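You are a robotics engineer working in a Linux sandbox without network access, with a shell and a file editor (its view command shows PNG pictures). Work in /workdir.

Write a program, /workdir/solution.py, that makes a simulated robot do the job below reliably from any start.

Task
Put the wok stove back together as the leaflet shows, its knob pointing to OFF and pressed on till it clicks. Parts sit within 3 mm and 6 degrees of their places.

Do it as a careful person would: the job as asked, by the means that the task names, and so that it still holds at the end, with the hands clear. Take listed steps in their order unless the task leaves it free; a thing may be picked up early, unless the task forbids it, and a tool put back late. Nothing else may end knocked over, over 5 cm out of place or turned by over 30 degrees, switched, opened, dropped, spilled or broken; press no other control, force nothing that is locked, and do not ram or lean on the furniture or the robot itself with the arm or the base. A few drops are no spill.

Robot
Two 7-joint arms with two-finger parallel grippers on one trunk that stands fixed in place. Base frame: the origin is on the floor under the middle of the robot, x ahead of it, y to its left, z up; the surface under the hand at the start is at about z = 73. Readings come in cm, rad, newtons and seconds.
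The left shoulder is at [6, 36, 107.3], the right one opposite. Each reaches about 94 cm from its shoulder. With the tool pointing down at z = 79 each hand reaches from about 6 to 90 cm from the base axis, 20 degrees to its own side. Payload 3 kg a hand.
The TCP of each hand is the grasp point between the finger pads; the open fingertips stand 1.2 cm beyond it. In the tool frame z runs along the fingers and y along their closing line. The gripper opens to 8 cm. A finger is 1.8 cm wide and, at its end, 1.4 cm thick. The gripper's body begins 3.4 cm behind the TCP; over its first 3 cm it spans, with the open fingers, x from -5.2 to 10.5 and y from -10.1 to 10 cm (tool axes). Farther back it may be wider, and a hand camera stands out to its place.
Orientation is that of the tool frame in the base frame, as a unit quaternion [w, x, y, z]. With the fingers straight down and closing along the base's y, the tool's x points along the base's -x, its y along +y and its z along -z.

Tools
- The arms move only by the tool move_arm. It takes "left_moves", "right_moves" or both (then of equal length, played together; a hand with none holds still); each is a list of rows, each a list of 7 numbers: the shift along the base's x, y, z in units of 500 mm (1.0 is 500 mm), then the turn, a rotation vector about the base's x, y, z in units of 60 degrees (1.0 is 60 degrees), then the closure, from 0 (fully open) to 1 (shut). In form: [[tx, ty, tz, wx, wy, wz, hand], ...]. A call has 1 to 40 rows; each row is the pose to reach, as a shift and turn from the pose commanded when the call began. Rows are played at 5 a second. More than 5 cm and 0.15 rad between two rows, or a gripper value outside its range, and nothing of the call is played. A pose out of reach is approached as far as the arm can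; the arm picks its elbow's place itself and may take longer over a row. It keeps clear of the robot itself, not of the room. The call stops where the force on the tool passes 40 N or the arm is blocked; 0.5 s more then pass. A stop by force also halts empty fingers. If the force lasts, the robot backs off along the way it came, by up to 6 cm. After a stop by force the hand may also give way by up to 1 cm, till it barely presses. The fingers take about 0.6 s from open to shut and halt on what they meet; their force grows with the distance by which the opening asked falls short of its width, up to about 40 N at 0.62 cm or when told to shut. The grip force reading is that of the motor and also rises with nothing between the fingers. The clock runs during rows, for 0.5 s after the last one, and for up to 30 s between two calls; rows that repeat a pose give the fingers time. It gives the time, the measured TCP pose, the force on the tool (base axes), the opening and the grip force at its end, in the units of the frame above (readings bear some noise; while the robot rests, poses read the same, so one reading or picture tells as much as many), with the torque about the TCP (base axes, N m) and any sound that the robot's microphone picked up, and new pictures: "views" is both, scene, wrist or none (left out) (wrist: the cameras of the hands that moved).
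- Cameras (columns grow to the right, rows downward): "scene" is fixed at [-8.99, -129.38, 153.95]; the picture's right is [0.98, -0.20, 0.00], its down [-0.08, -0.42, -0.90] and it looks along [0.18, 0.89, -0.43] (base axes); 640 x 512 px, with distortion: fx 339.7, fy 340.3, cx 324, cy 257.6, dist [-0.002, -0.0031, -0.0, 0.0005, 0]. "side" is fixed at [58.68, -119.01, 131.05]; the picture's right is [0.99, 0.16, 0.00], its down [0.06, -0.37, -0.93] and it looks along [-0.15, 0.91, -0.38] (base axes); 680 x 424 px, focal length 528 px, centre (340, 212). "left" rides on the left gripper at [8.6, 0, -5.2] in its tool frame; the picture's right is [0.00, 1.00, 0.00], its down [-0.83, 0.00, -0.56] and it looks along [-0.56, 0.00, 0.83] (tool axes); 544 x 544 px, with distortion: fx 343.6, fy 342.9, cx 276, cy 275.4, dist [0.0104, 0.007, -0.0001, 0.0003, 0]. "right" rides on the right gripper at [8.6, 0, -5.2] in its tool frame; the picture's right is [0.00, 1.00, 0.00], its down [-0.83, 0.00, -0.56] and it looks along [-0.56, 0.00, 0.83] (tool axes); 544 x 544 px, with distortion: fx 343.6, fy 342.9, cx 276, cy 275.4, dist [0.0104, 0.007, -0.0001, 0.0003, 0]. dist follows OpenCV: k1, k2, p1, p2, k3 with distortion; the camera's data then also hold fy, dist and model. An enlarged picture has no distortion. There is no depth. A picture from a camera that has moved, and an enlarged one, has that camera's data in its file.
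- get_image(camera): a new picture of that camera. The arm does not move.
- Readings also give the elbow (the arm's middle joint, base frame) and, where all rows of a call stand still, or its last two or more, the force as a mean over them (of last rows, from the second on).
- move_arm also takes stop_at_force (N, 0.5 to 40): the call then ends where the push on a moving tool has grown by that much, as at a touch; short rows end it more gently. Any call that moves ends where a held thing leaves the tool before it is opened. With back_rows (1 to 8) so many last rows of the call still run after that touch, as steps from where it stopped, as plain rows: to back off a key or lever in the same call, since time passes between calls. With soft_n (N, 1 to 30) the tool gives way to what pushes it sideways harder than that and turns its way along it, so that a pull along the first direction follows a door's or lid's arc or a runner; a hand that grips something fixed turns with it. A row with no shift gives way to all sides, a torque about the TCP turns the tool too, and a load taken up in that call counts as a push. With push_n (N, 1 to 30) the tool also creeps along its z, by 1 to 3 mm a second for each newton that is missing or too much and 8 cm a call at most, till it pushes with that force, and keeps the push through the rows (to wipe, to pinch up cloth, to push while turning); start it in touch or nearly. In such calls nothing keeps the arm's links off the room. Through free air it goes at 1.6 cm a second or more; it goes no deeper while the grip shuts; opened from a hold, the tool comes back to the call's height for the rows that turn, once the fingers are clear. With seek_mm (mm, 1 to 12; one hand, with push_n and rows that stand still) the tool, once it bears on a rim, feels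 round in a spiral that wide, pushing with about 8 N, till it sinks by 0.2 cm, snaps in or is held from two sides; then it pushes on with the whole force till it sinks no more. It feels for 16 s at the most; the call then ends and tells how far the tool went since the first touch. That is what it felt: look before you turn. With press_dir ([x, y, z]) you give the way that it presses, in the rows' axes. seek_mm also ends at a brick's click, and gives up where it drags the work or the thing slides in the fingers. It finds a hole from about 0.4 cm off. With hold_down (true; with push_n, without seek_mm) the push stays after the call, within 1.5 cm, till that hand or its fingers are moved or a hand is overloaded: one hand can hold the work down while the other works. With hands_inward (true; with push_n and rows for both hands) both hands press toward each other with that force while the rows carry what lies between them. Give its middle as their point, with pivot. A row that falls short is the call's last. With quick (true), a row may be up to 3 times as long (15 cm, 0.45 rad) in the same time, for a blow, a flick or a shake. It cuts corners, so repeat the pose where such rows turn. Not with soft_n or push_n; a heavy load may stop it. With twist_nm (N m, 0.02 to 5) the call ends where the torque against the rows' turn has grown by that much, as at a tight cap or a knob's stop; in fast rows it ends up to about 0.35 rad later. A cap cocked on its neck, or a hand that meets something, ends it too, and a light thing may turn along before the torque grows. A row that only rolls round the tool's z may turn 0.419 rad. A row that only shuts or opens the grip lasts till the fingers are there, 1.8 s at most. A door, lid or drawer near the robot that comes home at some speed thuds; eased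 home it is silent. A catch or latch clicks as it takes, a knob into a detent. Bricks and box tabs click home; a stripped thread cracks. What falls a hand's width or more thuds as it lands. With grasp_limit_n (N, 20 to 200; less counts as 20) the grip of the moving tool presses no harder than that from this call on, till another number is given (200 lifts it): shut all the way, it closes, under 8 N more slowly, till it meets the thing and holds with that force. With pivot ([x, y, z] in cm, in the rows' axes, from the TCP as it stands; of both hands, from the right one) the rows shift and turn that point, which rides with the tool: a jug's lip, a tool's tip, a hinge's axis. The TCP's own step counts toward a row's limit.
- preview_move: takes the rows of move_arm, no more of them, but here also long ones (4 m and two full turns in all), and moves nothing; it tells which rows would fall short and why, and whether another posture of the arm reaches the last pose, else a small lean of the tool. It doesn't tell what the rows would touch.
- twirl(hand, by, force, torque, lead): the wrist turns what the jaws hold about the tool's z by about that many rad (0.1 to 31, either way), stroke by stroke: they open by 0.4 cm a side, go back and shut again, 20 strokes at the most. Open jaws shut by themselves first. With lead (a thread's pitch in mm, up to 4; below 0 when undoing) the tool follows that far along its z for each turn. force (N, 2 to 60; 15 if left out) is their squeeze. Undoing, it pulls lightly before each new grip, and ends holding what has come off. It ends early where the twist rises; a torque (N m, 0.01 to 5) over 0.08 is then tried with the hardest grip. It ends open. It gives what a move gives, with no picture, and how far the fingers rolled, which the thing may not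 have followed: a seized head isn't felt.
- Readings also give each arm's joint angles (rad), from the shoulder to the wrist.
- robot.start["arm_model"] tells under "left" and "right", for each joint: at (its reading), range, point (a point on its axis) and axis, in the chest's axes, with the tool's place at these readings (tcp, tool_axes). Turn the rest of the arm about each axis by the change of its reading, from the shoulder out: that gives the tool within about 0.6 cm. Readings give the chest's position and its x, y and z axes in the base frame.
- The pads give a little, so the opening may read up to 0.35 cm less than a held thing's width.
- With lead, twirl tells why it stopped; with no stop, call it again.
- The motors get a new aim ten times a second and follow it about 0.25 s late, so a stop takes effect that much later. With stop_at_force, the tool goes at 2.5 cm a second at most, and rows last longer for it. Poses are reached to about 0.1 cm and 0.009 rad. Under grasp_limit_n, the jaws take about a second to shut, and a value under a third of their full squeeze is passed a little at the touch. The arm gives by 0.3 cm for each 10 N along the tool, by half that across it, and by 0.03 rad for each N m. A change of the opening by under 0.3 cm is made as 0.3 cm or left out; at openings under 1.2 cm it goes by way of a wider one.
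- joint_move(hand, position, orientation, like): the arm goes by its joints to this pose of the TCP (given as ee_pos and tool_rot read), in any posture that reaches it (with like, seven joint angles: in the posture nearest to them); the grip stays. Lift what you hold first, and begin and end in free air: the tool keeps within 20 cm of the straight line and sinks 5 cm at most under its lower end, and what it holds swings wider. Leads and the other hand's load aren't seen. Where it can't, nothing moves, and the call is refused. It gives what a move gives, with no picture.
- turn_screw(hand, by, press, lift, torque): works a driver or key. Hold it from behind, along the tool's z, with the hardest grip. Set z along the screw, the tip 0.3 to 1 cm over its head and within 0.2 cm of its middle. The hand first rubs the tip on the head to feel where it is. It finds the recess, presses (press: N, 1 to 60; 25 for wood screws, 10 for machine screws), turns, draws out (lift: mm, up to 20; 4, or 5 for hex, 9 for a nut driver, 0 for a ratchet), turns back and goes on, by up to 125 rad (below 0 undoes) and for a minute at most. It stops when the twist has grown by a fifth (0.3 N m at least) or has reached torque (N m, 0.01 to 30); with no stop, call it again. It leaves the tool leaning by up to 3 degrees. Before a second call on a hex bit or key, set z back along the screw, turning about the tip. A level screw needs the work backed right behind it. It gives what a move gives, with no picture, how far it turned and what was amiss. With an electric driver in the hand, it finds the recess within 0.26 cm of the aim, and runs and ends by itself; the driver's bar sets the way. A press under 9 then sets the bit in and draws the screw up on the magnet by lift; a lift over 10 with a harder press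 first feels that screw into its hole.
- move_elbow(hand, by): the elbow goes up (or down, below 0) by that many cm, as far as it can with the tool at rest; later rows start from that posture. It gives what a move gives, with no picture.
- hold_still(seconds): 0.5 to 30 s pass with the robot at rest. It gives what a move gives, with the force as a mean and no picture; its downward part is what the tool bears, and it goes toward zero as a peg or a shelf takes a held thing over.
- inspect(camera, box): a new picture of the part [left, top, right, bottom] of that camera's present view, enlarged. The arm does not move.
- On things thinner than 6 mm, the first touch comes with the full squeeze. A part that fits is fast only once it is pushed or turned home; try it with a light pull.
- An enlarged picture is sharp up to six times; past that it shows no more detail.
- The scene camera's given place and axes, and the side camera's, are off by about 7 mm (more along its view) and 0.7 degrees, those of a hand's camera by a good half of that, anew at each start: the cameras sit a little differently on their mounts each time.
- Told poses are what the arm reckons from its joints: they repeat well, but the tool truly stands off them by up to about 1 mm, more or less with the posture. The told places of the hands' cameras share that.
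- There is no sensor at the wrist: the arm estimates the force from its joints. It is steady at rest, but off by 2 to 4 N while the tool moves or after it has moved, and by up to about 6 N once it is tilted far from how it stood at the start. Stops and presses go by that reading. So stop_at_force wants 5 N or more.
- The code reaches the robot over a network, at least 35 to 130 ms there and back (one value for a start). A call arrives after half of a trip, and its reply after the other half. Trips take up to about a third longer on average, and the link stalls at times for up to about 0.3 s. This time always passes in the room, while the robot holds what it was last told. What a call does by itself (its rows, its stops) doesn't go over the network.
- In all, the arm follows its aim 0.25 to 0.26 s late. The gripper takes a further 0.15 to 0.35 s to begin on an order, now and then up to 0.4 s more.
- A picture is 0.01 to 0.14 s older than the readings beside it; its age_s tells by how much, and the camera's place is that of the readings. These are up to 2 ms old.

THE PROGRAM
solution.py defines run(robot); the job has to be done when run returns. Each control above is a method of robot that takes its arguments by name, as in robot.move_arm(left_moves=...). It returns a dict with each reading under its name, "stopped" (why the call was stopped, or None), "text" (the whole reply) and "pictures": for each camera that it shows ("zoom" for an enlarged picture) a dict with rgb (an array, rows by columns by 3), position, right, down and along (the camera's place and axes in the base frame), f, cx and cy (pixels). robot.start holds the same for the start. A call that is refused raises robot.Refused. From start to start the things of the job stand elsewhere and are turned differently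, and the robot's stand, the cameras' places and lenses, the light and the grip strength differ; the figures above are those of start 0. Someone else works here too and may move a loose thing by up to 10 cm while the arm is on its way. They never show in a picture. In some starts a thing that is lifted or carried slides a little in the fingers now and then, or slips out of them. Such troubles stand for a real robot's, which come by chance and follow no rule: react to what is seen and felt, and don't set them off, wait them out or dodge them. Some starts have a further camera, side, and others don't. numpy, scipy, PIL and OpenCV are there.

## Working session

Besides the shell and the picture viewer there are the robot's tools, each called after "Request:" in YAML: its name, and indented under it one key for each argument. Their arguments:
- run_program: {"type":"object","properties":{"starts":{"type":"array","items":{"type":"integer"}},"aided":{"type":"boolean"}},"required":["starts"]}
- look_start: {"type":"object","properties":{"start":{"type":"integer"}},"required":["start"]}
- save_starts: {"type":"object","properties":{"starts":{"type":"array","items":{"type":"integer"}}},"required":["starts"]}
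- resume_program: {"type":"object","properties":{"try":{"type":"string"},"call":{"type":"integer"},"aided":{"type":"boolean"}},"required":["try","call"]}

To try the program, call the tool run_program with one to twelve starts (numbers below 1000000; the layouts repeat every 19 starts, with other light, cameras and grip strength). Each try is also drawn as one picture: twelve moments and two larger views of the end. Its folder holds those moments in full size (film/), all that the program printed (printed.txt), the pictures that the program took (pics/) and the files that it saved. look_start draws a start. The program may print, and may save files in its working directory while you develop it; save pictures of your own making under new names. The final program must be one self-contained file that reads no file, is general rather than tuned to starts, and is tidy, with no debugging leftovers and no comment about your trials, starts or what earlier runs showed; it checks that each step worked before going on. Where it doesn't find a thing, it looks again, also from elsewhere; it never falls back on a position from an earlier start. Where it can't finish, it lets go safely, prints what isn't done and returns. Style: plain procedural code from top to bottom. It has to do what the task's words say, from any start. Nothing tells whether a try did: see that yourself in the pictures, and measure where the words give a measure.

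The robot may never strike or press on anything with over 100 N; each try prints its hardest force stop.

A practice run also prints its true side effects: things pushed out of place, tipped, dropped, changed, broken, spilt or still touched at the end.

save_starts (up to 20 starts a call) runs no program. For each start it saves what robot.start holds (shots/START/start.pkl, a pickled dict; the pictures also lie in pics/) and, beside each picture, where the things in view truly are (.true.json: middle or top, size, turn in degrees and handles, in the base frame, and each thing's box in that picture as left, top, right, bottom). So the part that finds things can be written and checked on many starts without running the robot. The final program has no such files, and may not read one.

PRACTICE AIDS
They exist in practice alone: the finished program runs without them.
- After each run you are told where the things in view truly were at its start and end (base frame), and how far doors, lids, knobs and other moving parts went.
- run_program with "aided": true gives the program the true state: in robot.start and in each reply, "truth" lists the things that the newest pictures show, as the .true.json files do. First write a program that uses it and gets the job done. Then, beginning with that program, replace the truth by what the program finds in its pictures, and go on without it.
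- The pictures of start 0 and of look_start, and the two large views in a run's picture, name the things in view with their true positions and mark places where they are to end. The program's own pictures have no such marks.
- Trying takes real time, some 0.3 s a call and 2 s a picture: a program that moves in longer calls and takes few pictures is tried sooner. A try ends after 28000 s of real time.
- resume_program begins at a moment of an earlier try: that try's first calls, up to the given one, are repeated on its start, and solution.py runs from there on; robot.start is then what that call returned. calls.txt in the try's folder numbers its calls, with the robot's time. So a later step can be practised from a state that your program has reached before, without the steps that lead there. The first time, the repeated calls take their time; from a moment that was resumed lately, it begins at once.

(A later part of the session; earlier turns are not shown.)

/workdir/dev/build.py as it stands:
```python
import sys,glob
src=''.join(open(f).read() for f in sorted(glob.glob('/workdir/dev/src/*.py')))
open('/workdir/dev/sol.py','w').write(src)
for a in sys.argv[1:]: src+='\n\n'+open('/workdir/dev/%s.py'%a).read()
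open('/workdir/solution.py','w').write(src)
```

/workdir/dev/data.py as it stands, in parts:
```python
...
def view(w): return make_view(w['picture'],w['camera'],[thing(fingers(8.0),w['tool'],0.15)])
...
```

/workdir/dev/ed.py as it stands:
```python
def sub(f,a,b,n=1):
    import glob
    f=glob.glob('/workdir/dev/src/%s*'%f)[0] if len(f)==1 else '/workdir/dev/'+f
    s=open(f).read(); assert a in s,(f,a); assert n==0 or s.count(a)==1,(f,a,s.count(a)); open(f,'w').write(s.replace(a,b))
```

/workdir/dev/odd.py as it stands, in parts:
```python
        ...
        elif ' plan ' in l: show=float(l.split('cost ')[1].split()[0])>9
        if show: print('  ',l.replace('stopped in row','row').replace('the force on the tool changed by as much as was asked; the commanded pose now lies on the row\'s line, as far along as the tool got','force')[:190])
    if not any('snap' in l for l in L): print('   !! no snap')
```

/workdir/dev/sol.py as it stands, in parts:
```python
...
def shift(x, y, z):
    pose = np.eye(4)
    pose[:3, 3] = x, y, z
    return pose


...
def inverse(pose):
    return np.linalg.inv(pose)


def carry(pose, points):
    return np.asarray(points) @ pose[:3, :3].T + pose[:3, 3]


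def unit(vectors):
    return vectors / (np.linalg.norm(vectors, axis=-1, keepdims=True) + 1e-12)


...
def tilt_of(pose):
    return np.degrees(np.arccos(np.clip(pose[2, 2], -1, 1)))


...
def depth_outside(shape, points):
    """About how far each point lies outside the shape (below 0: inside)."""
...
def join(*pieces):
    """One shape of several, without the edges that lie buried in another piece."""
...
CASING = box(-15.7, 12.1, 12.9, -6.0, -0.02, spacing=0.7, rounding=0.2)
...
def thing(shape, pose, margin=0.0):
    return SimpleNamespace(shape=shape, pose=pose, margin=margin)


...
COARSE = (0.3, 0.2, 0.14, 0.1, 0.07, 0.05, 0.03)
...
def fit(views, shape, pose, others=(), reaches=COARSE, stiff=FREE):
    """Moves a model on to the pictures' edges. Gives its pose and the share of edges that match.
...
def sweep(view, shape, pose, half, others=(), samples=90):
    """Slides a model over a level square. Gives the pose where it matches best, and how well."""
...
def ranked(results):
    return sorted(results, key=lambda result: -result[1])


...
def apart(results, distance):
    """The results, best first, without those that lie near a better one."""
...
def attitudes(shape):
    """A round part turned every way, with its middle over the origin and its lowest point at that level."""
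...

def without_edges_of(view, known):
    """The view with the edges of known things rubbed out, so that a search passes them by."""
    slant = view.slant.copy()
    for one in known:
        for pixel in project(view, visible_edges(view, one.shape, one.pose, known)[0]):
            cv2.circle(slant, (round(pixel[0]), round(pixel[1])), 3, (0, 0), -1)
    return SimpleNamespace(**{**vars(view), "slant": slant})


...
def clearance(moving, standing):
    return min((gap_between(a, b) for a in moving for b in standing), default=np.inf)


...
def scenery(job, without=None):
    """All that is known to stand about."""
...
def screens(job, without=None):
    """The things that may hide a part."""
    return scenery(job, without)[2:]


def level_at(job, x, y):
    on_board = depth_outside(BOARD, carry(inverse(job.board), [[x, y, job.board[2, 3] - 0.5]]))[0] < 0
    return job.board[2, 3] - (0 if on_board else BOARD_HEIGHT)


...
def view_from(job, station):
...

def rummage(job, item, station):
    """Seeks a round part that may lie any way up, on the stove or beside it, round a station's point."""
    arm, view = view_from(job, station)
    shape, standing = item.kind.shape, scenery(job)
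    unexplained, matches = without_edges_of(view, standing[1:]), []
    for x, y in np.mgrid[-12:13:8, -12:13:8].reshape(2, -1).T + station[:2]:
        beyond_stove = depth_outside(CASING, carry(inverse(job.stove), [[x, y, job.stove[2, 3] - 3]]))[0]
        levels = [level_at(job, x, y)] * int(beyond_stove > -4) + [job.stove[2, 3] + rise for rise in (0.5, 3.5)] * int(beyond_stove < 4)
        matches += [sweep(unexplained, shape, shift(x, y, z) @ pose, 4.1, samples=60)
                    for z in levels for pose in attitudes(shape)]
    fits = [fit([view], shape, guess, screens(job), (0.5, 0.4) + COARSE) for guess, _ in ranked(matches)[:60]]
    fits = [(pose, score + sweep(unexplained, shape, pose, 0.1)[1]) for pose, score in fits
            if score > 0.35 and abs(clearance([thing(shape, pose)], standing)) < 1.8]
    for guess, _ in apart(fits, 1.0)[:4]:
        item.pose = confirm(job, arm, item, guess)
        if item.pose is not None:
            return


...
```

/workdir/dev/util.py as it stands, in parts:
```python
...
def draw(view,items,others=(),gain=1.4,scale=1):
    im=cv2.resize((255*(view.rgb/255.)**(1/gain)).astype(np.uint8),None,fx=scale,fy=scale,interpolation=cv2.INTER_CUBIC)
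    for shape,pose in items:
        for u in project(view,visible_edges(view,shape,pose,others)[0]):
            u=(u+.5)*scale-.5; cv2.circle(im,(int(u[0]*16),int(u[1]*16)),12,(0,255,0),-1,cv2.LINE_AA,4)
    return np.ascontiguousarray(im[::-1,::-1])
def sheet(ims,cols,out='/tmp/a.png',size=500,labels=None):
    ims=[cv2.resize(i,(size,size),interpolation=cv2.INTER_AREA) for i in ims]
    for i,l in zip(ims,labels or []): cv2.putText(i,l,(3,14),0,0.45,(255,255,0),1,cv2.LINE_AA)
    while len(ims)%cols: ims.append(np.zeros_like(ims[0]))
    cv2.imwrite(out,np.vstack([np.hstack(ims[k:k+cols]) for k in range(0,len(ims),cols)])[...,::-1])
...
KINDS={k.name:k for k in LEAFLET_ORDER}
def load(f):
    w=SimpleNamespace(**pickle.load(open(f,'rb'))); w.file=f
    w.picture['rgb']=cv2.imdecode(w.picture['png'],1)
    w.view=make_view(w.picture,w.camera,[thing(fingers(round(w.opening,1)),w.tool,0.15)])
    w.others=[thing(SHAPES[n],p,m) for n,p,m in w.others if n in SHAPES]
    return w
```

View /tmp/a.png

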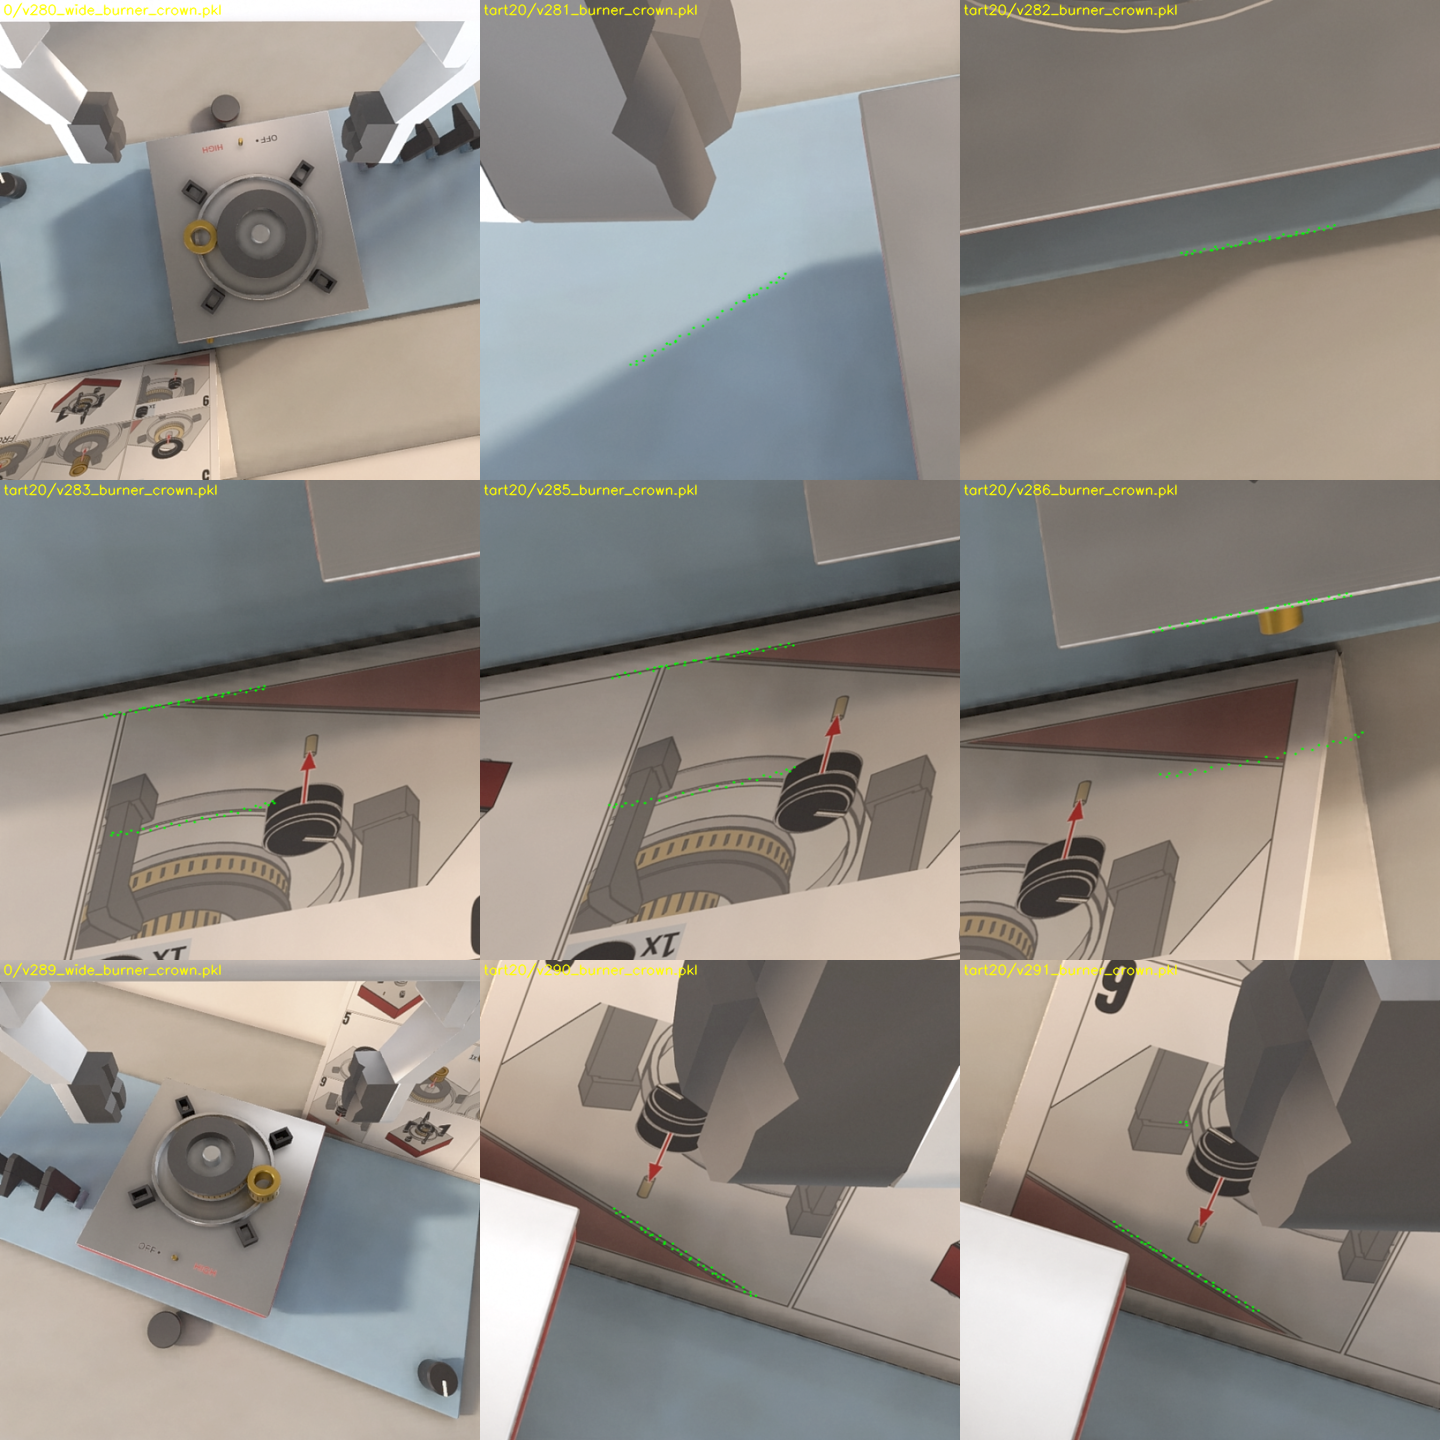

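```bash
cd /workdir/dev; export OMP_NUM_THREADS=1; python3 - <<'E'
from ed import sub
sub('c','''def without_edges_of(view, known):''','''def is_edge_on(view, pose):
    """Seen so, a round part's edges are straight lines, and any straight line would pass for it."""
    return abs(unit(view.camera[:3, 3] - pose[:3, 3]) @ pose[:3, 2]) < 0.35


def without_edges_of(view, known):''')
sub('e','''    arm, view = view_from(job, station)
    shape, standing = item.kind.shape, scenery(job)
    unexplained, matches = without_edges_of(view, standing[1:]), []
    for x, y in np.mgrid[-12:13:8, -12:13:8].reshape(2, -1).T + station[:2]:
        beyond_stove = depth_outside(CASING, carry(inverse(job.stove), [[x, y, job.stove[2, 3] - 3]]))[0]
        levels = [level_at(job, x, y)] * int(beyond_stove > -4) + [job.stove[2, 3] + rise for rise in (0.5, 3.5)] * int(beyond_stove < 4)
        matches += [sweep(unexplained, shape, shift(x, y, z) @ pose, 4.1, samples=60)
                    for z in levels for pose in attitudes(shape)]
    fits = [fit([view], shape, guess, screens(job), (0.5, 0.4) + COARSE) for guess, _ in ranked(matches)[:60]]
    fits = [(pose, score + sweep(unexplained, shape, pose, 0.1)[1]) for pose, score in fits
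            if score > 0.35 and abs(clearance([thing(shape, pose)], standing)) < 1.8]
    for guess, _ in apart(fits, 1.0)[:4]:
''','''    arm, view = view_from(job, station)
    for guess, _ in likely_poses(job, view, item.kind.shape, station[:2])[:4]:
''')
sub('e','''def rummage(job, item, station):
    """Seeks a round part that may lie any way up, on the stove or beside it, round a station's point."""
''','''def likely_poses(job, view, shape, point):
    """How a round part may lie near a point, any way up, on the stove or beside it; best first."""
    standing = scenery(job)
    unexplained, guesses = without_edges_of(view, standing[1:]), []
    for x, y in np.mgrid[-12:13:8, -12:13:8].reshape(2, -1).T + point:
        beyond_stove = depth_outside(CASING, carry(inverse(job.stove), [[x, y, job.stove[2, 3] - 3]]))[0]
        levels = [level_at(job, x, y)] if beyond_stove > -4 else []
        levels += [job.stove[2, 3] + 0.5, job.stove[2, 3] + 3.5] if beyond_stove < 4 else []
        guesses += [shift(x, y, z) @ pose for z in levels for pose in attitudes(shape)]
    matches = [sweep(unexplained, shape, guess, 4.1, samples=60) for guess in guesses if not is_edge_on(view, guess)]
    fits = [fit([view], shape, guess, screens(job), (0.5, 0.4) + COARSE) for guess, _ in ranked(matches)[:60]]
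    return apart([(pose, score + sweep(unexplained, shape, pose, 0.1)[1]) for pose, score in fits if score > 0.35
                  and not is_edge_on(view, pose) and abs(clearance([thing(shape, pose)], standing)) < 1.8], 1.0)


def rummage(job, item, station):
    """Looks more closely at the likeliest poses of a part that has gone astray."""
''')
E
python3 build.py debug droptest; cat > t30.py <<'E'
from util import *
import multiprocessing as mp
def one(f):
    w=load(f); kind=KINDS[w.name[5:]]
    job=SimpleNamespace(stove=w.stove,board=w.board)
    sol.scenery=lambda job,without=None: w.others
    t=time.time(); r=sol.likely_poses(job,w.view,kind.shape,w.station[:2])[:4]
    return '%s %.0fs '%(f[14:],time.time()-t)+' | '.join('%s t%.0f %.2f'%(p[:3,3].round(0),tilt_of(p),s) for p,s in r),draw(w.view,[(kind.shape,p) for p,s in r[:1]],gain=1.3)
if __name__=='__main__':
    fs=[f for a in sys.argv[1:] for f in sorted(glob.glob('/workdir/runs/%s'%a))]
    with mp.Pool(4) as P: R=P.map(one,fs)
    for t,_ in R: print(t)
    sheet([i for _,i in R],4,size=440,labels=[f[14:] for f in fs])
E
nproc; python3 t30.py '041*/v[0-2]*wide*' '040*/v[01]*wide*' '033*/v*wide*'
```

```text
1
041_start20/v086_wide_drip_pan.pkl 23s [77. 24. 74.] t3 1.56
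041_start20/v136_wide_burner_base.pkl 20s [ 80. -12.  77.] t49 1.34 | [ 81. -14.  79.] t131 1.04 | [ 94. -22.  79.] t126 0.84 | [ 91. -13.  78.] t58 0.82
041_start20/v183_wide_flame_ring.pkl 17s [ 78. -14.  78.] t134 1.67 | [ 78. -12.  78.] t115 1.25 | [74.  3. 82.] t20 0.92 | [ 77. -12.  85.] t120 0.91
041_start20/v232_wide_ring_cap.pkl 22s [ 71. -14.  78.] t27 1.44 | [74.  4. 81.] t21 1.24 | [ 71. -15.  78.] t49 1.10
041_start20/v280_wide_burner_crown.pkl 9s [73. -4. 85.] t171 1.42 | [88. -8. 75.] t103 0.75
041_start20/v289_wide_burner_crown.pkl 10s [73. -4. 85.] t174 1.33 | [ 89. -10.  85.] t117 1.17 | [75. -4. 83.] t45 1.08 | [ 88. -10.  85.] t151 0.88
040_start20/v087_wide_drip_pan.pkl 17s [79. 32. 74.] t1 1.61
040_start20/v137_wide_burner_base.pkl 27s [77. -1. 82.] t0 1.39
040_start20/v187_wide_flame_ring.pkl 16s [ 78. -14.  78.] t132 1.59 | [ 78. -13.  78.] t48 1.53 | [76.  0. 90.] t131 0.94 | [74.  2. 87.] t42 0.93
033_start19/v082_wide_drip_pan.pkl 42s [72. 13. 79.] t40 1.46
033_start19/v130_wide_burner_base.pkl 20s [ 78. -22.  74.] t0 1.53 | [ 89. -27.  79.] t130 0.84 | [ 66. -33.  82.] t139 0.73
033_start19/v175_wide_flame_ring.pkl 18s [ 72. -26.  77.] t165 1.46
033_start19/v230_wide_ring_cap.pkl 20s [ 67. -22.  76.] t25 1.41 | [ 63. -21.  78.] t52 0.84 | [ 66. -20.  75.] t36 0.81
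033_start19/v275_wide_burner_crown.pkl 10s [ 70. -22.  76.] t165 1.68 | [ 69. -23.  74.] t28 1.31 | [ 68. -23.  75.] t46 1.14 | [ 69. -24.  75.] t61 1.06
033_start19/v320_wide_centre_cap.pkl 9s [44. -6. 74.] t7 1.52 | [43. -5. 73.] t44 1.32
033_start19/v383_wide_gas_knob.pkl 7s [ 43. -24.  74.] t175 1.61 | [ 41. -24.  75.] t56 1.02
033_start19/v426_wide_gas_knob.pkl 2s 
033_start19/v429_wide_gas_knob.pkl 2s 
033_start19/v462_wide_gas_knob.pkl 2s 
033_start19/v464_wide_gas_knob.pkl 1s 
033_start19/v466_wide_gas_knob.pkl 3s 
033_start19/v469_wide_gas_knob.pkl 5s [ 59. -10.  86.] t68 0.87 | [ 58. -10.  86.] t48 0.80 | [54. -7. 77.] t135 0.77 | [58. -6. 84.] t36 0.72
033_start19/v477_wide_gas_knob.pkl 2s 
033_start19/v480_wide_gas_knob.pkl 1s 
033_start19/v484_wide_gas_knob.pkl 4s [81.  5. 78.] t99 0.87 | [76.  2. 82.] t44 0.57 | [75.  8. 84.] t38 0.56 | [75.  5. 81.] t51 0.55
```

Request:
run_program:
  starts: [20,22,25,26,28,30]

```text
start 20: the program ran to its end; ended at 820 s after 458 calls; force stops 0; side effects: st cap on the floor; picture: runs/042_start20/film.png
truly, at the start (base frame, cm): drip pan middle [79.8, 38.3, 75.0], turned -118.0 degrees; burner base middle [82.8, -17.5, 76.5], turned -90.0 degrees; flame ring middle [82.8, -30.5, 74.9], turned -90.0 degrees; ring cap middle [68.8, -30.5, 74.9], turned -90.0 degrees; burner crown middle [71.3, -17.5, 75.5], turned -90.0 degrees; centre cap middle [52.3, 2.2, 73.8], turned 167.0 degrees; wok support middle [63.6, 39.0, 78.8], turned 0.0 degrees; wok support middle [63.6, 33.5, 78.8], turned 0.0 degrees; wok support middle [63.6, 28.0, 78.8], turned 0.0 degrees; wok support middle [63.6, 22.5, 78.8], turned 0.0 degrees; gas knob middle [59.2, -33.0, 75.4], turned 15.0 degrees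; wok stove middle [72.9, 3.0, 78.6], turned -90.0 degrees
truly, at the end (base frame, cm): drip pan middle [74.1, 2.9, 82.0], turned -163.0 degrees; burner base middle [74.1, 3.0, 83.6], turned -75.0 degrees; flame ring middle [74.1, 3.0, 84.3], turned -97.0 degrees; ring cap middle [74.2, 2.9, 85.0], turned -90.0 degrees; burner crown middle [74.1, 2.9, 85.5], turned -90.0 degrees; centre cap middle [-73.1, 7.8, 0.8], turned 109.0 degrees; wok support middle [63.6, 39.0, 78.8], turned 0.0 degrees; wok support middle [63.6, 33.5, 78.8], turned 0.0 degrees; wok support middle [63.6, 28.0, 78.8], turned 0.0 degrees; wok support middle [63.6, 22.5, 78.8], turned 0.0 degrees; gas knob middle [59.2, -33.0, 75.4], turned 15.0 degrees
Not done: the centre cap was not found. Still to go on: centre cap, gas knob

start 22: the program ran to its end; ended at 765 s after 395 calls; force stops 0; side effects: none; picture: runs/042_start22/film.png
truly, at the start (base frame, cm): drip pan middle [82.8, 24.6, 75.0], turned -32.0 degrees; burner base middle [77.8, -22.5, 76.5], turned -90.0 degrees; flame ring middle [75.2, -37.0, 74.9], turned -26.0 degrees; ring cap middle [59.8, -43.4, 74.5], turned -19.0 degrees; burner crown middle [67.5, -21.7, 75.5], turned 74.0 degrees; centre cap middle [48.9, -8.7, 74.0], turned 120.0 degrees; wok support middle [58.6, 34.0, 78.8], turned 0.0 degrees; wok support middle [58.6, 28.5, 78.8], turned 0.0 degrees; wok support middle [58.6, 23.0, 78.8], turned 0.0 degrees; wok support middle [58.6, 17.5, 78.8], turned 0.0 degrees; gas knob middle [53.3, -29.0, 75.4], turned 5.0 degrees; wok stove middle [67.9, -2.0, 78.6], turned -90.0 degrees; blue draining board middle [67.3, -2.0, 74.5], turned -90.0 degrees
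truly, at the end (base frame, cm): drip pan middle [69.2, -2.1, 82.0], turned -62.0 degrees; burner base middle [69.1, -2.0, 83.6], turned 164.0 degrees; flame ring middle [69.2, -2.0, 84.3], turned -31.0 degrees; ring cap middle [61.0, -36.9, 74.9], turned -23.0 degrees; burner crown middle [67.5, -21.7, 75.5], turned 74.0 degrees; centre cap middle [48.9, -8.7, 74.0], turned 120.0 degrees; wok support middle [58.6, 34.0, 78.8], turned 0.0 degrees; wok support middle [58.6, 28.5, 78.8], turned 0.0 degrees; wok support middle [58.6, 23.0, 78.8], turned 0.0 degrees; wok support middle [58.6, 17.5, 78.8], turned 0.0 degrees; gas knob middle [53.3, -29.0, 75.4], turned 5.0 degrees; green tray middle [42.3, -78.5, 74.5], turned -90.0 degrees
Not done: the ring cap could not be brought into its seat. Still to go on: ring cap, burner crown, centre cap, gas knob

start 25: the program ran to its end; ended at 692 s after 368 calls; force stops 0; side effects: none; picture: runs/042_start25/film.png
truly, at the start (base frame, cm): drip pan middle [86.8, 32.9, 75.0], turned 107.0 degrees; burner base middle [82.8, -17.5, 76.5], turned -90.0 degrees; flame ring middle [82.8, -30.5, 74.9], turned -90.0 degrees; ring cap middle [68.8, -30.5, 74.9], turned -90.0 degrees; burner crown middle [73.4, -15.3, 75.5], turned 25.0 degrees; centre cap middle [51.5, -17.3, 73.8], turned -69.0 degrees; wok support middle [63.6, 39.0, 78.8], turned 0.0 degrees; wok support middle [63.6, 33.5, 78.8], turned 0.0 degrees; wok support middle [63.6, 28.0, 78.8], turned 0.0 degrees; wok support middle [63.6, 22.5, 78.8], turned 0.0 degrees; gas knob middle [53.4, -26.4, 74.8], turned 58.0 degrees; wok stove middle [72.9, 3.0, 78.6], turned -90.0 degrees; blue draining board middle [72.3, 3.0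, 74.5], turned -90.0 degrees
truly, at the end (base frame, cm): drip pan middle [74.2, 3.0, 82.0], turned 91.0 degrees; burner base middle [74.2, 3.0, 83.6], turned -89.0 degrees; flame ring middle [74.2, 3.0, 84.3], turned -52.0 degrees; ring cap middle [68.9, -30.5, 74.9], turned -87.0 degrees; burner crown middle [73.0, -15.7, 75.5], turned 26.0 degrees; centre cap middle [51.5, -17.3, 73.8], turned -69.0 degrees; wok support middle [63.6, 39.0, 78.8], turned 0.0 degrees; wok support middle [63.6, 33.5, 78.8], turned 0.0 degrees; wok support middle [63.6, 28.0, 78.8], turned 0.0 degrees; wok support middle [63.6, 22.5, 78.8], turned 0.0 degrees; gas knob middle [53.3, -26.4, 74.8], turned 58.0 degrees; green tray middle [47.3, -73.5, 74.5], turned -90.0 degrees
truly, parts that move: door lever turns from 0 (shut) to 40 (open) degrees: -0 at the start, -0 to -0 on the way, -0 at the end
Not done: the ring cap could not be brought into its seat. Still to go on: ring cap, burner crown, centre cap, gas knob

start 26: the program ran to its end; ended at 841 s after 482 calls; force stops 0; side effects: st ring cap was dropped, not set down; st cap was dropped, not set down; st flame was dropped, not set down; picture: runs/042_start26/film.png
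truly, at the start (base frame, cm): drip pan middle [81.6, 40.1, 75.0], turned 118.0 degrees; burner base middle [82.8, -17.5, 76.5], turned -90.0 degrees; flame ring middle [82.8, -30.5, 74.9], turned -90.0 degrees; ring cap middle [68.8, -30.5, 74.9], turned -90.0 degrees; burner crown middle [71.3, -17.5, 75.5], turned -90.0 degrees; centre cap middle [50.1, -16.6, 73.8], turned -161.0 degrees; wok support middle [63.6, 39.0, 78.8], turned 0.0 degrees; wok support middle [63.6, 33.5, 78.8], turned 0.0 degrees; wok support middle [63.6, 28.0, 78.8], turned 0.0 degrees; wok support middle [63.6, 22.5, 78.8], turned 0.0 degrees; gas knob middle [56.3, -26.0, 75.4], turned 23.0 degrees; wok stove middle [72.9, 3.0, 78.6], turned -90.0 degrees; blue draining board middle [72.3, 3.0, 74.5], turned -90.0 degrees
truly, at the end (base frame, cm): drip pan middle [74.1, 3.0, 82.0], turned -122.0 degrees; burner base middle [74.1, 3.0, 83.6], turned -123.0 degrees; flame ring middle [74.2, 2.9, 84.3], turned -93.0 degrees; ring cap middle [74.1, 2.9, 85.0], turned -91.0 degrees; burner crown middle [74.1, 3.0, 85.5], turned -89.0 degrees; centre cap middle [74.2, 3.0, 86.9], turned 86.0 degrees; wok support middle [63.6, 39.0, 78.8], turned 0.0 degrees; wok support middle [63.6, 33.5, 78.8], turned 0.0 degrees; wok support middle [63.6, 28.0, 78.8], turned 0.0 degrees; wok support middle [63.6, 22.5, 78.8], turned 0.0 degrees; gas knob middle [61.1, 3.0, 82.5], turned -89.0 degrees

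start 28: the program ran to its end; ended at 985 s after 463 calls; force stops 22, the hardest at 206 N; side effects: none; picture: runs/042_start28/film.png
truly, at the start (base frame, cm): drip pan middle [73.2, 37.6, 75.0], turned 14.0 degrees; burner base middle [77.8, -12.5, 76.5], turned -90.0 degrees; flame ring middle [76.0, -27.4, 74.9], turned -4.0 degrees; ring cap middle [63.8, -25.5, 74.9], turned -90.0 degrees; burner crown middle [66.3, -12.5, 75.5], turned -90.0 degrees; centre cap middle [52.5, -10.4, 75.0], turned -32.0 degrees; wok support middle [58.6, 44.0, 78.8], turned 0.0 degrees; wok support middle [58.6, 38.5, 78.8], turned 0.0 degrees; wok support middle [58.6, 33.0, 78.8], turned 0.0 degrees; wok support middle [58.6, 27.5, 78.8], turned 0.0 degrees; gas knob middle [45.3, -18.6, 74.2], turned -124.0 degrees; wok stove middle [67.9, 8.0, 78.6], turned -90.0 degrees; blue draining board middle [67.3, 8.0, 74.5], turned -90.0 degrees; stove leaflet middle [94.3, -22.0, 86.3], turned -90.0 degrees
truly, at the end (base frame, cm): drip pan middle [69.2, 8.0, 82.0], turned 20.0 degrees; burner base middle [69.1, 8.1, 83.6], turned -91.0 degrees; flame ring middle [69.1, 8.1, 84.3], turned -11.0 degrees; ring cap middle [69.0, 8.1, 85.0], turned -92.0 degrees; burner crown middle [69.1, 8.0, 85.5], turned -75.0 degrees; centre cap middle [69.1, 8.1, 86.9], turned -31.0 degrees; wok support middle [58.6, 44.0, 78.8], turned 0.0 degrees; wok support middle [58.6, 38.5, 78.8], turned 0.0 degrees; wok support middle [58.6, 33.0, 78.8], turned 0.0 degrees; wok support middle [58.6, 27.5, 78.8], turned 0.0 degrees; gas knob middle [37.0, -0.1, 74.9], turned -66.0 degrees; green tray middle [42.3, -68.5, 74.5], turned -90.0 degrees
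Not done: the gas knob could not be brought into its seat. Still to go on: gas knob

start 30: the program ran to its end; ended at 738 s after 342 calls; force stops 0; side effects: none; picture: runs/042_start30/film.png
truly, at the start (base frame, cm): drip pan middle [80.9, 41.5, 75.0], turned 93.0 degrees; burner base middle [77.8, -12.5, 76.5], turned -90.0 degrees; flame ring middle [76.5, -28.0, 74.9], turned 9.0 degrees; ring cap middle [61.5, -25.5, 74.9], turned -113.0 degrees; burner crown middle [66.3, -12.5, 75.5], turned -90.0 degrees; centre cap middle [54.3, -13.8, 75.0], turned -88.0 degrees; wok support middle [58.6, 44.0, 78.8], turned 0.0 degrees; wok support middle [58.6, 38.5, 78.8], turned 0.0 degrees; wok support middle [58.6, 33.0, 78.8], turned 0.0 degrees; wok support middle [58.6, 27.5, 78.8], turned 0.0 degrees; gas knob middle [48.2, -28.1, 74.2], turned 139.0 degrees; wok stove middle [67.9, 8.0, 78.6], turned -90.0 degrees; blue draining board middle [67.3, 8.0, 74.5], turned -90.0 degrees
truly, at the end (base frame, cm): drip pan middle [69.1, 8.0, 82.0], turned 81.0 degrees; burner base middle [69.1, 8.0, 83.6], turned -90.0 degrees; flame ring middle [69.1, 8.1, 84.3], turned 66.0 degrees; ring cap middle [66.1, -13.7, 74.9], turned 112.0 degrees; burner crown middle [66.6, -13.2, 75.5], turned -87.0 degrees; centre cap middle [54.3, -13.8, 75.0], turned -88.0 degrees; wok support middle [58.6, 44.0, 78.8], turned 0.0 degrees; wok support middle [58.6, 38.5, 78.8], turned 0.0 degrees; wok support middle [58.6, 33.0, 78.8], turned 0.0 degrees; wok support middle [58.6, 27.5, 78.8], turned 0.0 degrees; gas knob middle [48.2, -28.1, 74.2], turned 139.0 degrees; green tray middle [42.3, -68.5, 74.5], turned -90.0 degrees
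Not done: the ring cap could not be brought into its seat. Still to go on: ring cap, burner crown, centre cap, gas knob
```

```bash
cd /workdir; grep -A75 "purpose gas knob" runs/042_start28/log.txt | sed 's/stopped in row/row/; s/the commanded pose now.*got//' | cut -c1-215
```

```text
[391 678s] DROPPED on purpose gas knob [51.35 -3.85 85.94]
[396 686s]   measure gas knob [0.3, 0.3, 0.28] NO [37.02 -0.3  75.53] t25.6 h19.0 moved [-0.12  0.01  0.19] 6.6deg
[397 686s]   measure gas knob [0.26, 0.29, 0.38] NO [37.17 -0.27 75.82] t165.2 h-26.5 moved [ 1.17 -0.41  2.75] 161.6deg
[398 686s]   measure gas knob [0.25, 0.32, 0.48] NO [35.81 -0.54 74.7 ] t133.0 h154.8 moved [-2.49 -0.17 -0.16] 149.9deg
[399 686s]   measure gas knob [0.27, 0.28, 0.26] NO [36.65  0.22 72.03] t19.6 h65.8 moved [ 0.35  1.79 -0.96] 41.8deg
[399 686s] END rummage gas knob [ 51.35  -3.85 170.   -30.  ] None 6s
[403 699s]   measure gas knob [0.3, 0.3, 0.34] NO [36.96 -0.18 74.16] t164.1 h-0.0 moved [-0.55  0.1   1.81] 173.6deg
[404 699s]   measure gas knob [0.32, 0.98, 0.67] OK [35.91 -0.53 74.67] t83.9 h98.7 moved [-0.84  1.26  1.44] 53.8deg
[406 704s]   measure gas knob [0.96, 0.65] OK [35.95 -0.55 74.68] t83.8 h98.9 moved [ 0.04 -0.02  0.01] 0.1deg
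[406 704s] END rummage gas knob [ 51.35  -3.85  20.   -15.  ] [35.95 -0.55 74.68] t83.8 h98.9 5s
[406 704s] plan gas knob right w3.8 cost 7.1 yaw 19 lean 40 [0.  0.  2.2] reach 15.3 (5.4s)
[406 704s] plan gas knob right w3.8 cost 8.1 yaw 19 lean 40 [0.  0.  2.2] reach 15.3 (6.0s)
[408 721s] STOP row 12 (right hand): the force on the tool passed its limit at 206 N (the readings are from after the stop); the commanded pose is now the measured one {'right': [-4.2, -0.3, 5.4]}
[408 721s] BEGIN unwind
[410 726s] END unwind None
[411 730s] STOP row 19 (right hand): the force on the tool passed its limit at 119 N (the readings are from after the stop); the commanded pose is now the measured one {'right': [-1.3, -2.0, 4.0]}
[411 730s] PICK FAILED gas knob None
[411 730s] plan gas knob right w3.8 cost 7.1 yaw 19 lean 40 [0.  0.  2.2] reach 15.3 (5.6s)
[411 730s] plan gas knob right w3.8 cost 8.1 yaw 19 lean 40 [0.  0.  2.2] reach 15.3 (6.0s)
[413 745s] STOP row 4 (right hand): the force on the tool passed its limit at 136 N (the readings are from after the stop); the commanded pose is now the measured one {'right': [-1.3, -2.0, 5.0]}
[413 745s] BEGIN unwind
[415 750s] END unwind None
[416 754s] STOP row 20 (right hand): the force on the tool passed its limit at 137 N (the readings are from after the stop); the commanded pose is now the measured one {'right': [-1.5, 1.5, 3.7]}
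[416 754s] PICK FAILED gas knob None
[416 754s] plan gas knob right w3.8 cost 7.1 yaw 19 lean 40 [0.  0.  2.2] reach 15.3 (6.9s)
[416 754s] plan gas knob right w3.8 cost 8.1 yaw 19 lean 40 [0.  0.  2.2] reach 15.3 (7.7s)
[418 772s] STOP row 6 (right hand): the force on the tool passed its limit at 92 N (the readings are from after the stop); the commanded pose is now the measured one {'right': [-0.4, -3.3, 5.7]}
[418 772s] BEGIN unwind
[420 777s] END unwind None
[421 782s] STOP row 19 (right hand): the force on the tool passed its limit at 119 N (the readings are from after the stop); the commanded pose is now the measured one {'right': [-0.8, 0.2, 3.2]}
[421 782s] PICK FAILED gas knob None
[421 782s] plan gas knob right w3.8 cost 7.1 yaw 19 lean 40 [0.  0.  2.2] reach 15.3 (7.4s)
[421 782s] plan gas knob right w3.8 cost 8.1 yaw 19 lean 40 [0.  0.  2.2] reach 15.3 (7.6s)
[423 799s] STOP row 4 (right hand): the force on the tool passed its limit at 126 N (the readings are from after the stop); the commanded pose is now the measured one {'right': [-2.4, -1.1, 4.1]}
[423 799s] BEGIN unwind
[425 804s] END unwind None
[426 809s] STOP row 19 (right hand): the force on the tool passed its limit at 116 N (the readings are from after the stop); the commanded pose is now the measured one {'right': [-1.8, 0.4, 4.4]}
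[426 809s] PICK FAILED gas knob None
[426 809s] plan gas knob right w3.8 cost 7.1 yaw 19 lean 40 [0.  0.  2.2] reach 15.3 (6.0s)
[426 809s] plan gas knob right w3.8 cost 8.1 yaw 19 lean 40 [0.  0.  2.2] reach 15.3 (6.6s)
[428 824s] STOP row 4 (right hand): the force on the tool passed its limit at 134 N (the readings are from after the stop); the commanded pose is now the measured one {'right': [-1.6, 0.0, 3.6]}
[428 824s] BEGIN unwind
[430 829s] END unwind None
[431 834s] STOP row 19 (right hand): the force on the tool passed its limit at 130 N (the readings are from after the stop); the commanded pose is now the measured one {'right': [-0.8, 0.1, 1.9]}
[431 834s] PICK FAILED gas knob None
[431 834s] plan gas knob right w3.8 cost 7.1 yaw 19 lean 40 [0.  0.  2.2] reach 15.3 (5.9s)
[431 834s] plan gas knob right w3.8 cost 8.1 yaw 19 lean 40 [0.  0.  2.2] reach 15.3 (6.3s)
[433 849s] STOP row 4 (right hand): the force on the tool passed its limit at 136 N (the readings are from after the stop); the commanded pose is now the measured one {'right': [-0.6, 0.0, 1.3]}
[433 849s] BEGIN unwind
[435 854s] END unwind None
[436 858s] STOP row 19 (right hand): the force on the tool passed its limit at 122 N (the readings are from after the stop); the commanded pose is now the measured one {'right': [-2.1, 0.2, 0.6]}
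[436 858s] PICK FAILED gas knob None
[436 858s] plan gas knob right w3.8 cost 7.1 yaw 19 lean 40 [0.  0.  2.2] reach 15.3 (5.8s)
[436 858s] plan gas knob right w3.8 cost 8.1 yaw 19 lean 40 [0.  0.  2.2] reach 15.3 (6.1s)
[438 873s] STOP row 4 (right hand): the force on the tool passed its limit at 120 N (the readings are from after the stop); the commanded pose is now the measured one {'right': [0.3, -3.5, 4.2]}
[438 873s] BEGIN unwind
[440 878s] END unwind None
[441 882s] STOP row 19 (right hand): the force on the tool passed its limit at 124 N (the readings are from after the stop); the commanded pose is now the measured one {'right': [-2.4, -0.6, 0.6]}
[441 882s] PICK FAILED gas knob None
[441 882s] plan gas knob right w3.8 cost 7.1 yaw 19 lean 40 [0.  0.  2.2] reach 15.3 (5.8s)
[441 882s] plan gas knob right w3.8 cost 8.1 yaw 19 lean 40 [0.  0.  2.2] reach 15.3 (6.2s)
[443 897s] STOP row 4 (right hand): the force on the tool passed its limit at 125 N (the readings are from after the stop); the commanded pose is now the measured one {'right': [-0.2, -0.4, 4.4]}
[443 897s] BEGIN unwind
[445 902s] END unwind None
[446 907s] STOP row 19 (right hand): the force on the tool passed its limit at 107 N (the readings are from after the stop); the commanded pose is now the measured one {'right': [-0.4, 0.6, 0.0]}
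[446 907s] PICK FAILED gas knob None
[446 907s] plan gas knob right w3.8 cost 7.1 yaw 19 lean 40 [0.  0.  2.2] reach 15.3 (5.9s)
[446 907s] plan gas knob right w3.8 cost 8.1 yaw 19 lean 40 [0.  0.  2.2] reach 15.3 (6.0s)
[448 921s] STOP row 4 (right hand): the force on the tool passed its limit at 130 N (the readings are from after the stop); the commanded pose is now the measured one {'right': [-0.7, 0.1, 3.4]}
[448 921s] BEGIN unwind
[450 926s] END unwind None
[451 931s] STOP row 19 (right hand): the force on the tool passed its limit at 137 N (the readings are from after the stop); the commanded pose is now the measured one {'right': [1.0, -3.1, 2.6]}
[451 931s] PICK FAILED gas knob None
[451 931s] plan gas knob right w3.8 cost 7.1 yaw 19 lean 40 [0.  0.  2.2] reach 15.3 (5.7s)
[451 931s] plan gas knob right w3.8 cost 8.1 yaw 19 lean 40 [0.  0.  2.2] reach 15.3 (6.1s)
[453 945s] STOP row 4 (right hand): the force on the tool passed its limit at 137 N (the readings are from after the stop); the commanded pose is now the measured one {'right': [-0.7, -1.2, 2.1]}
```

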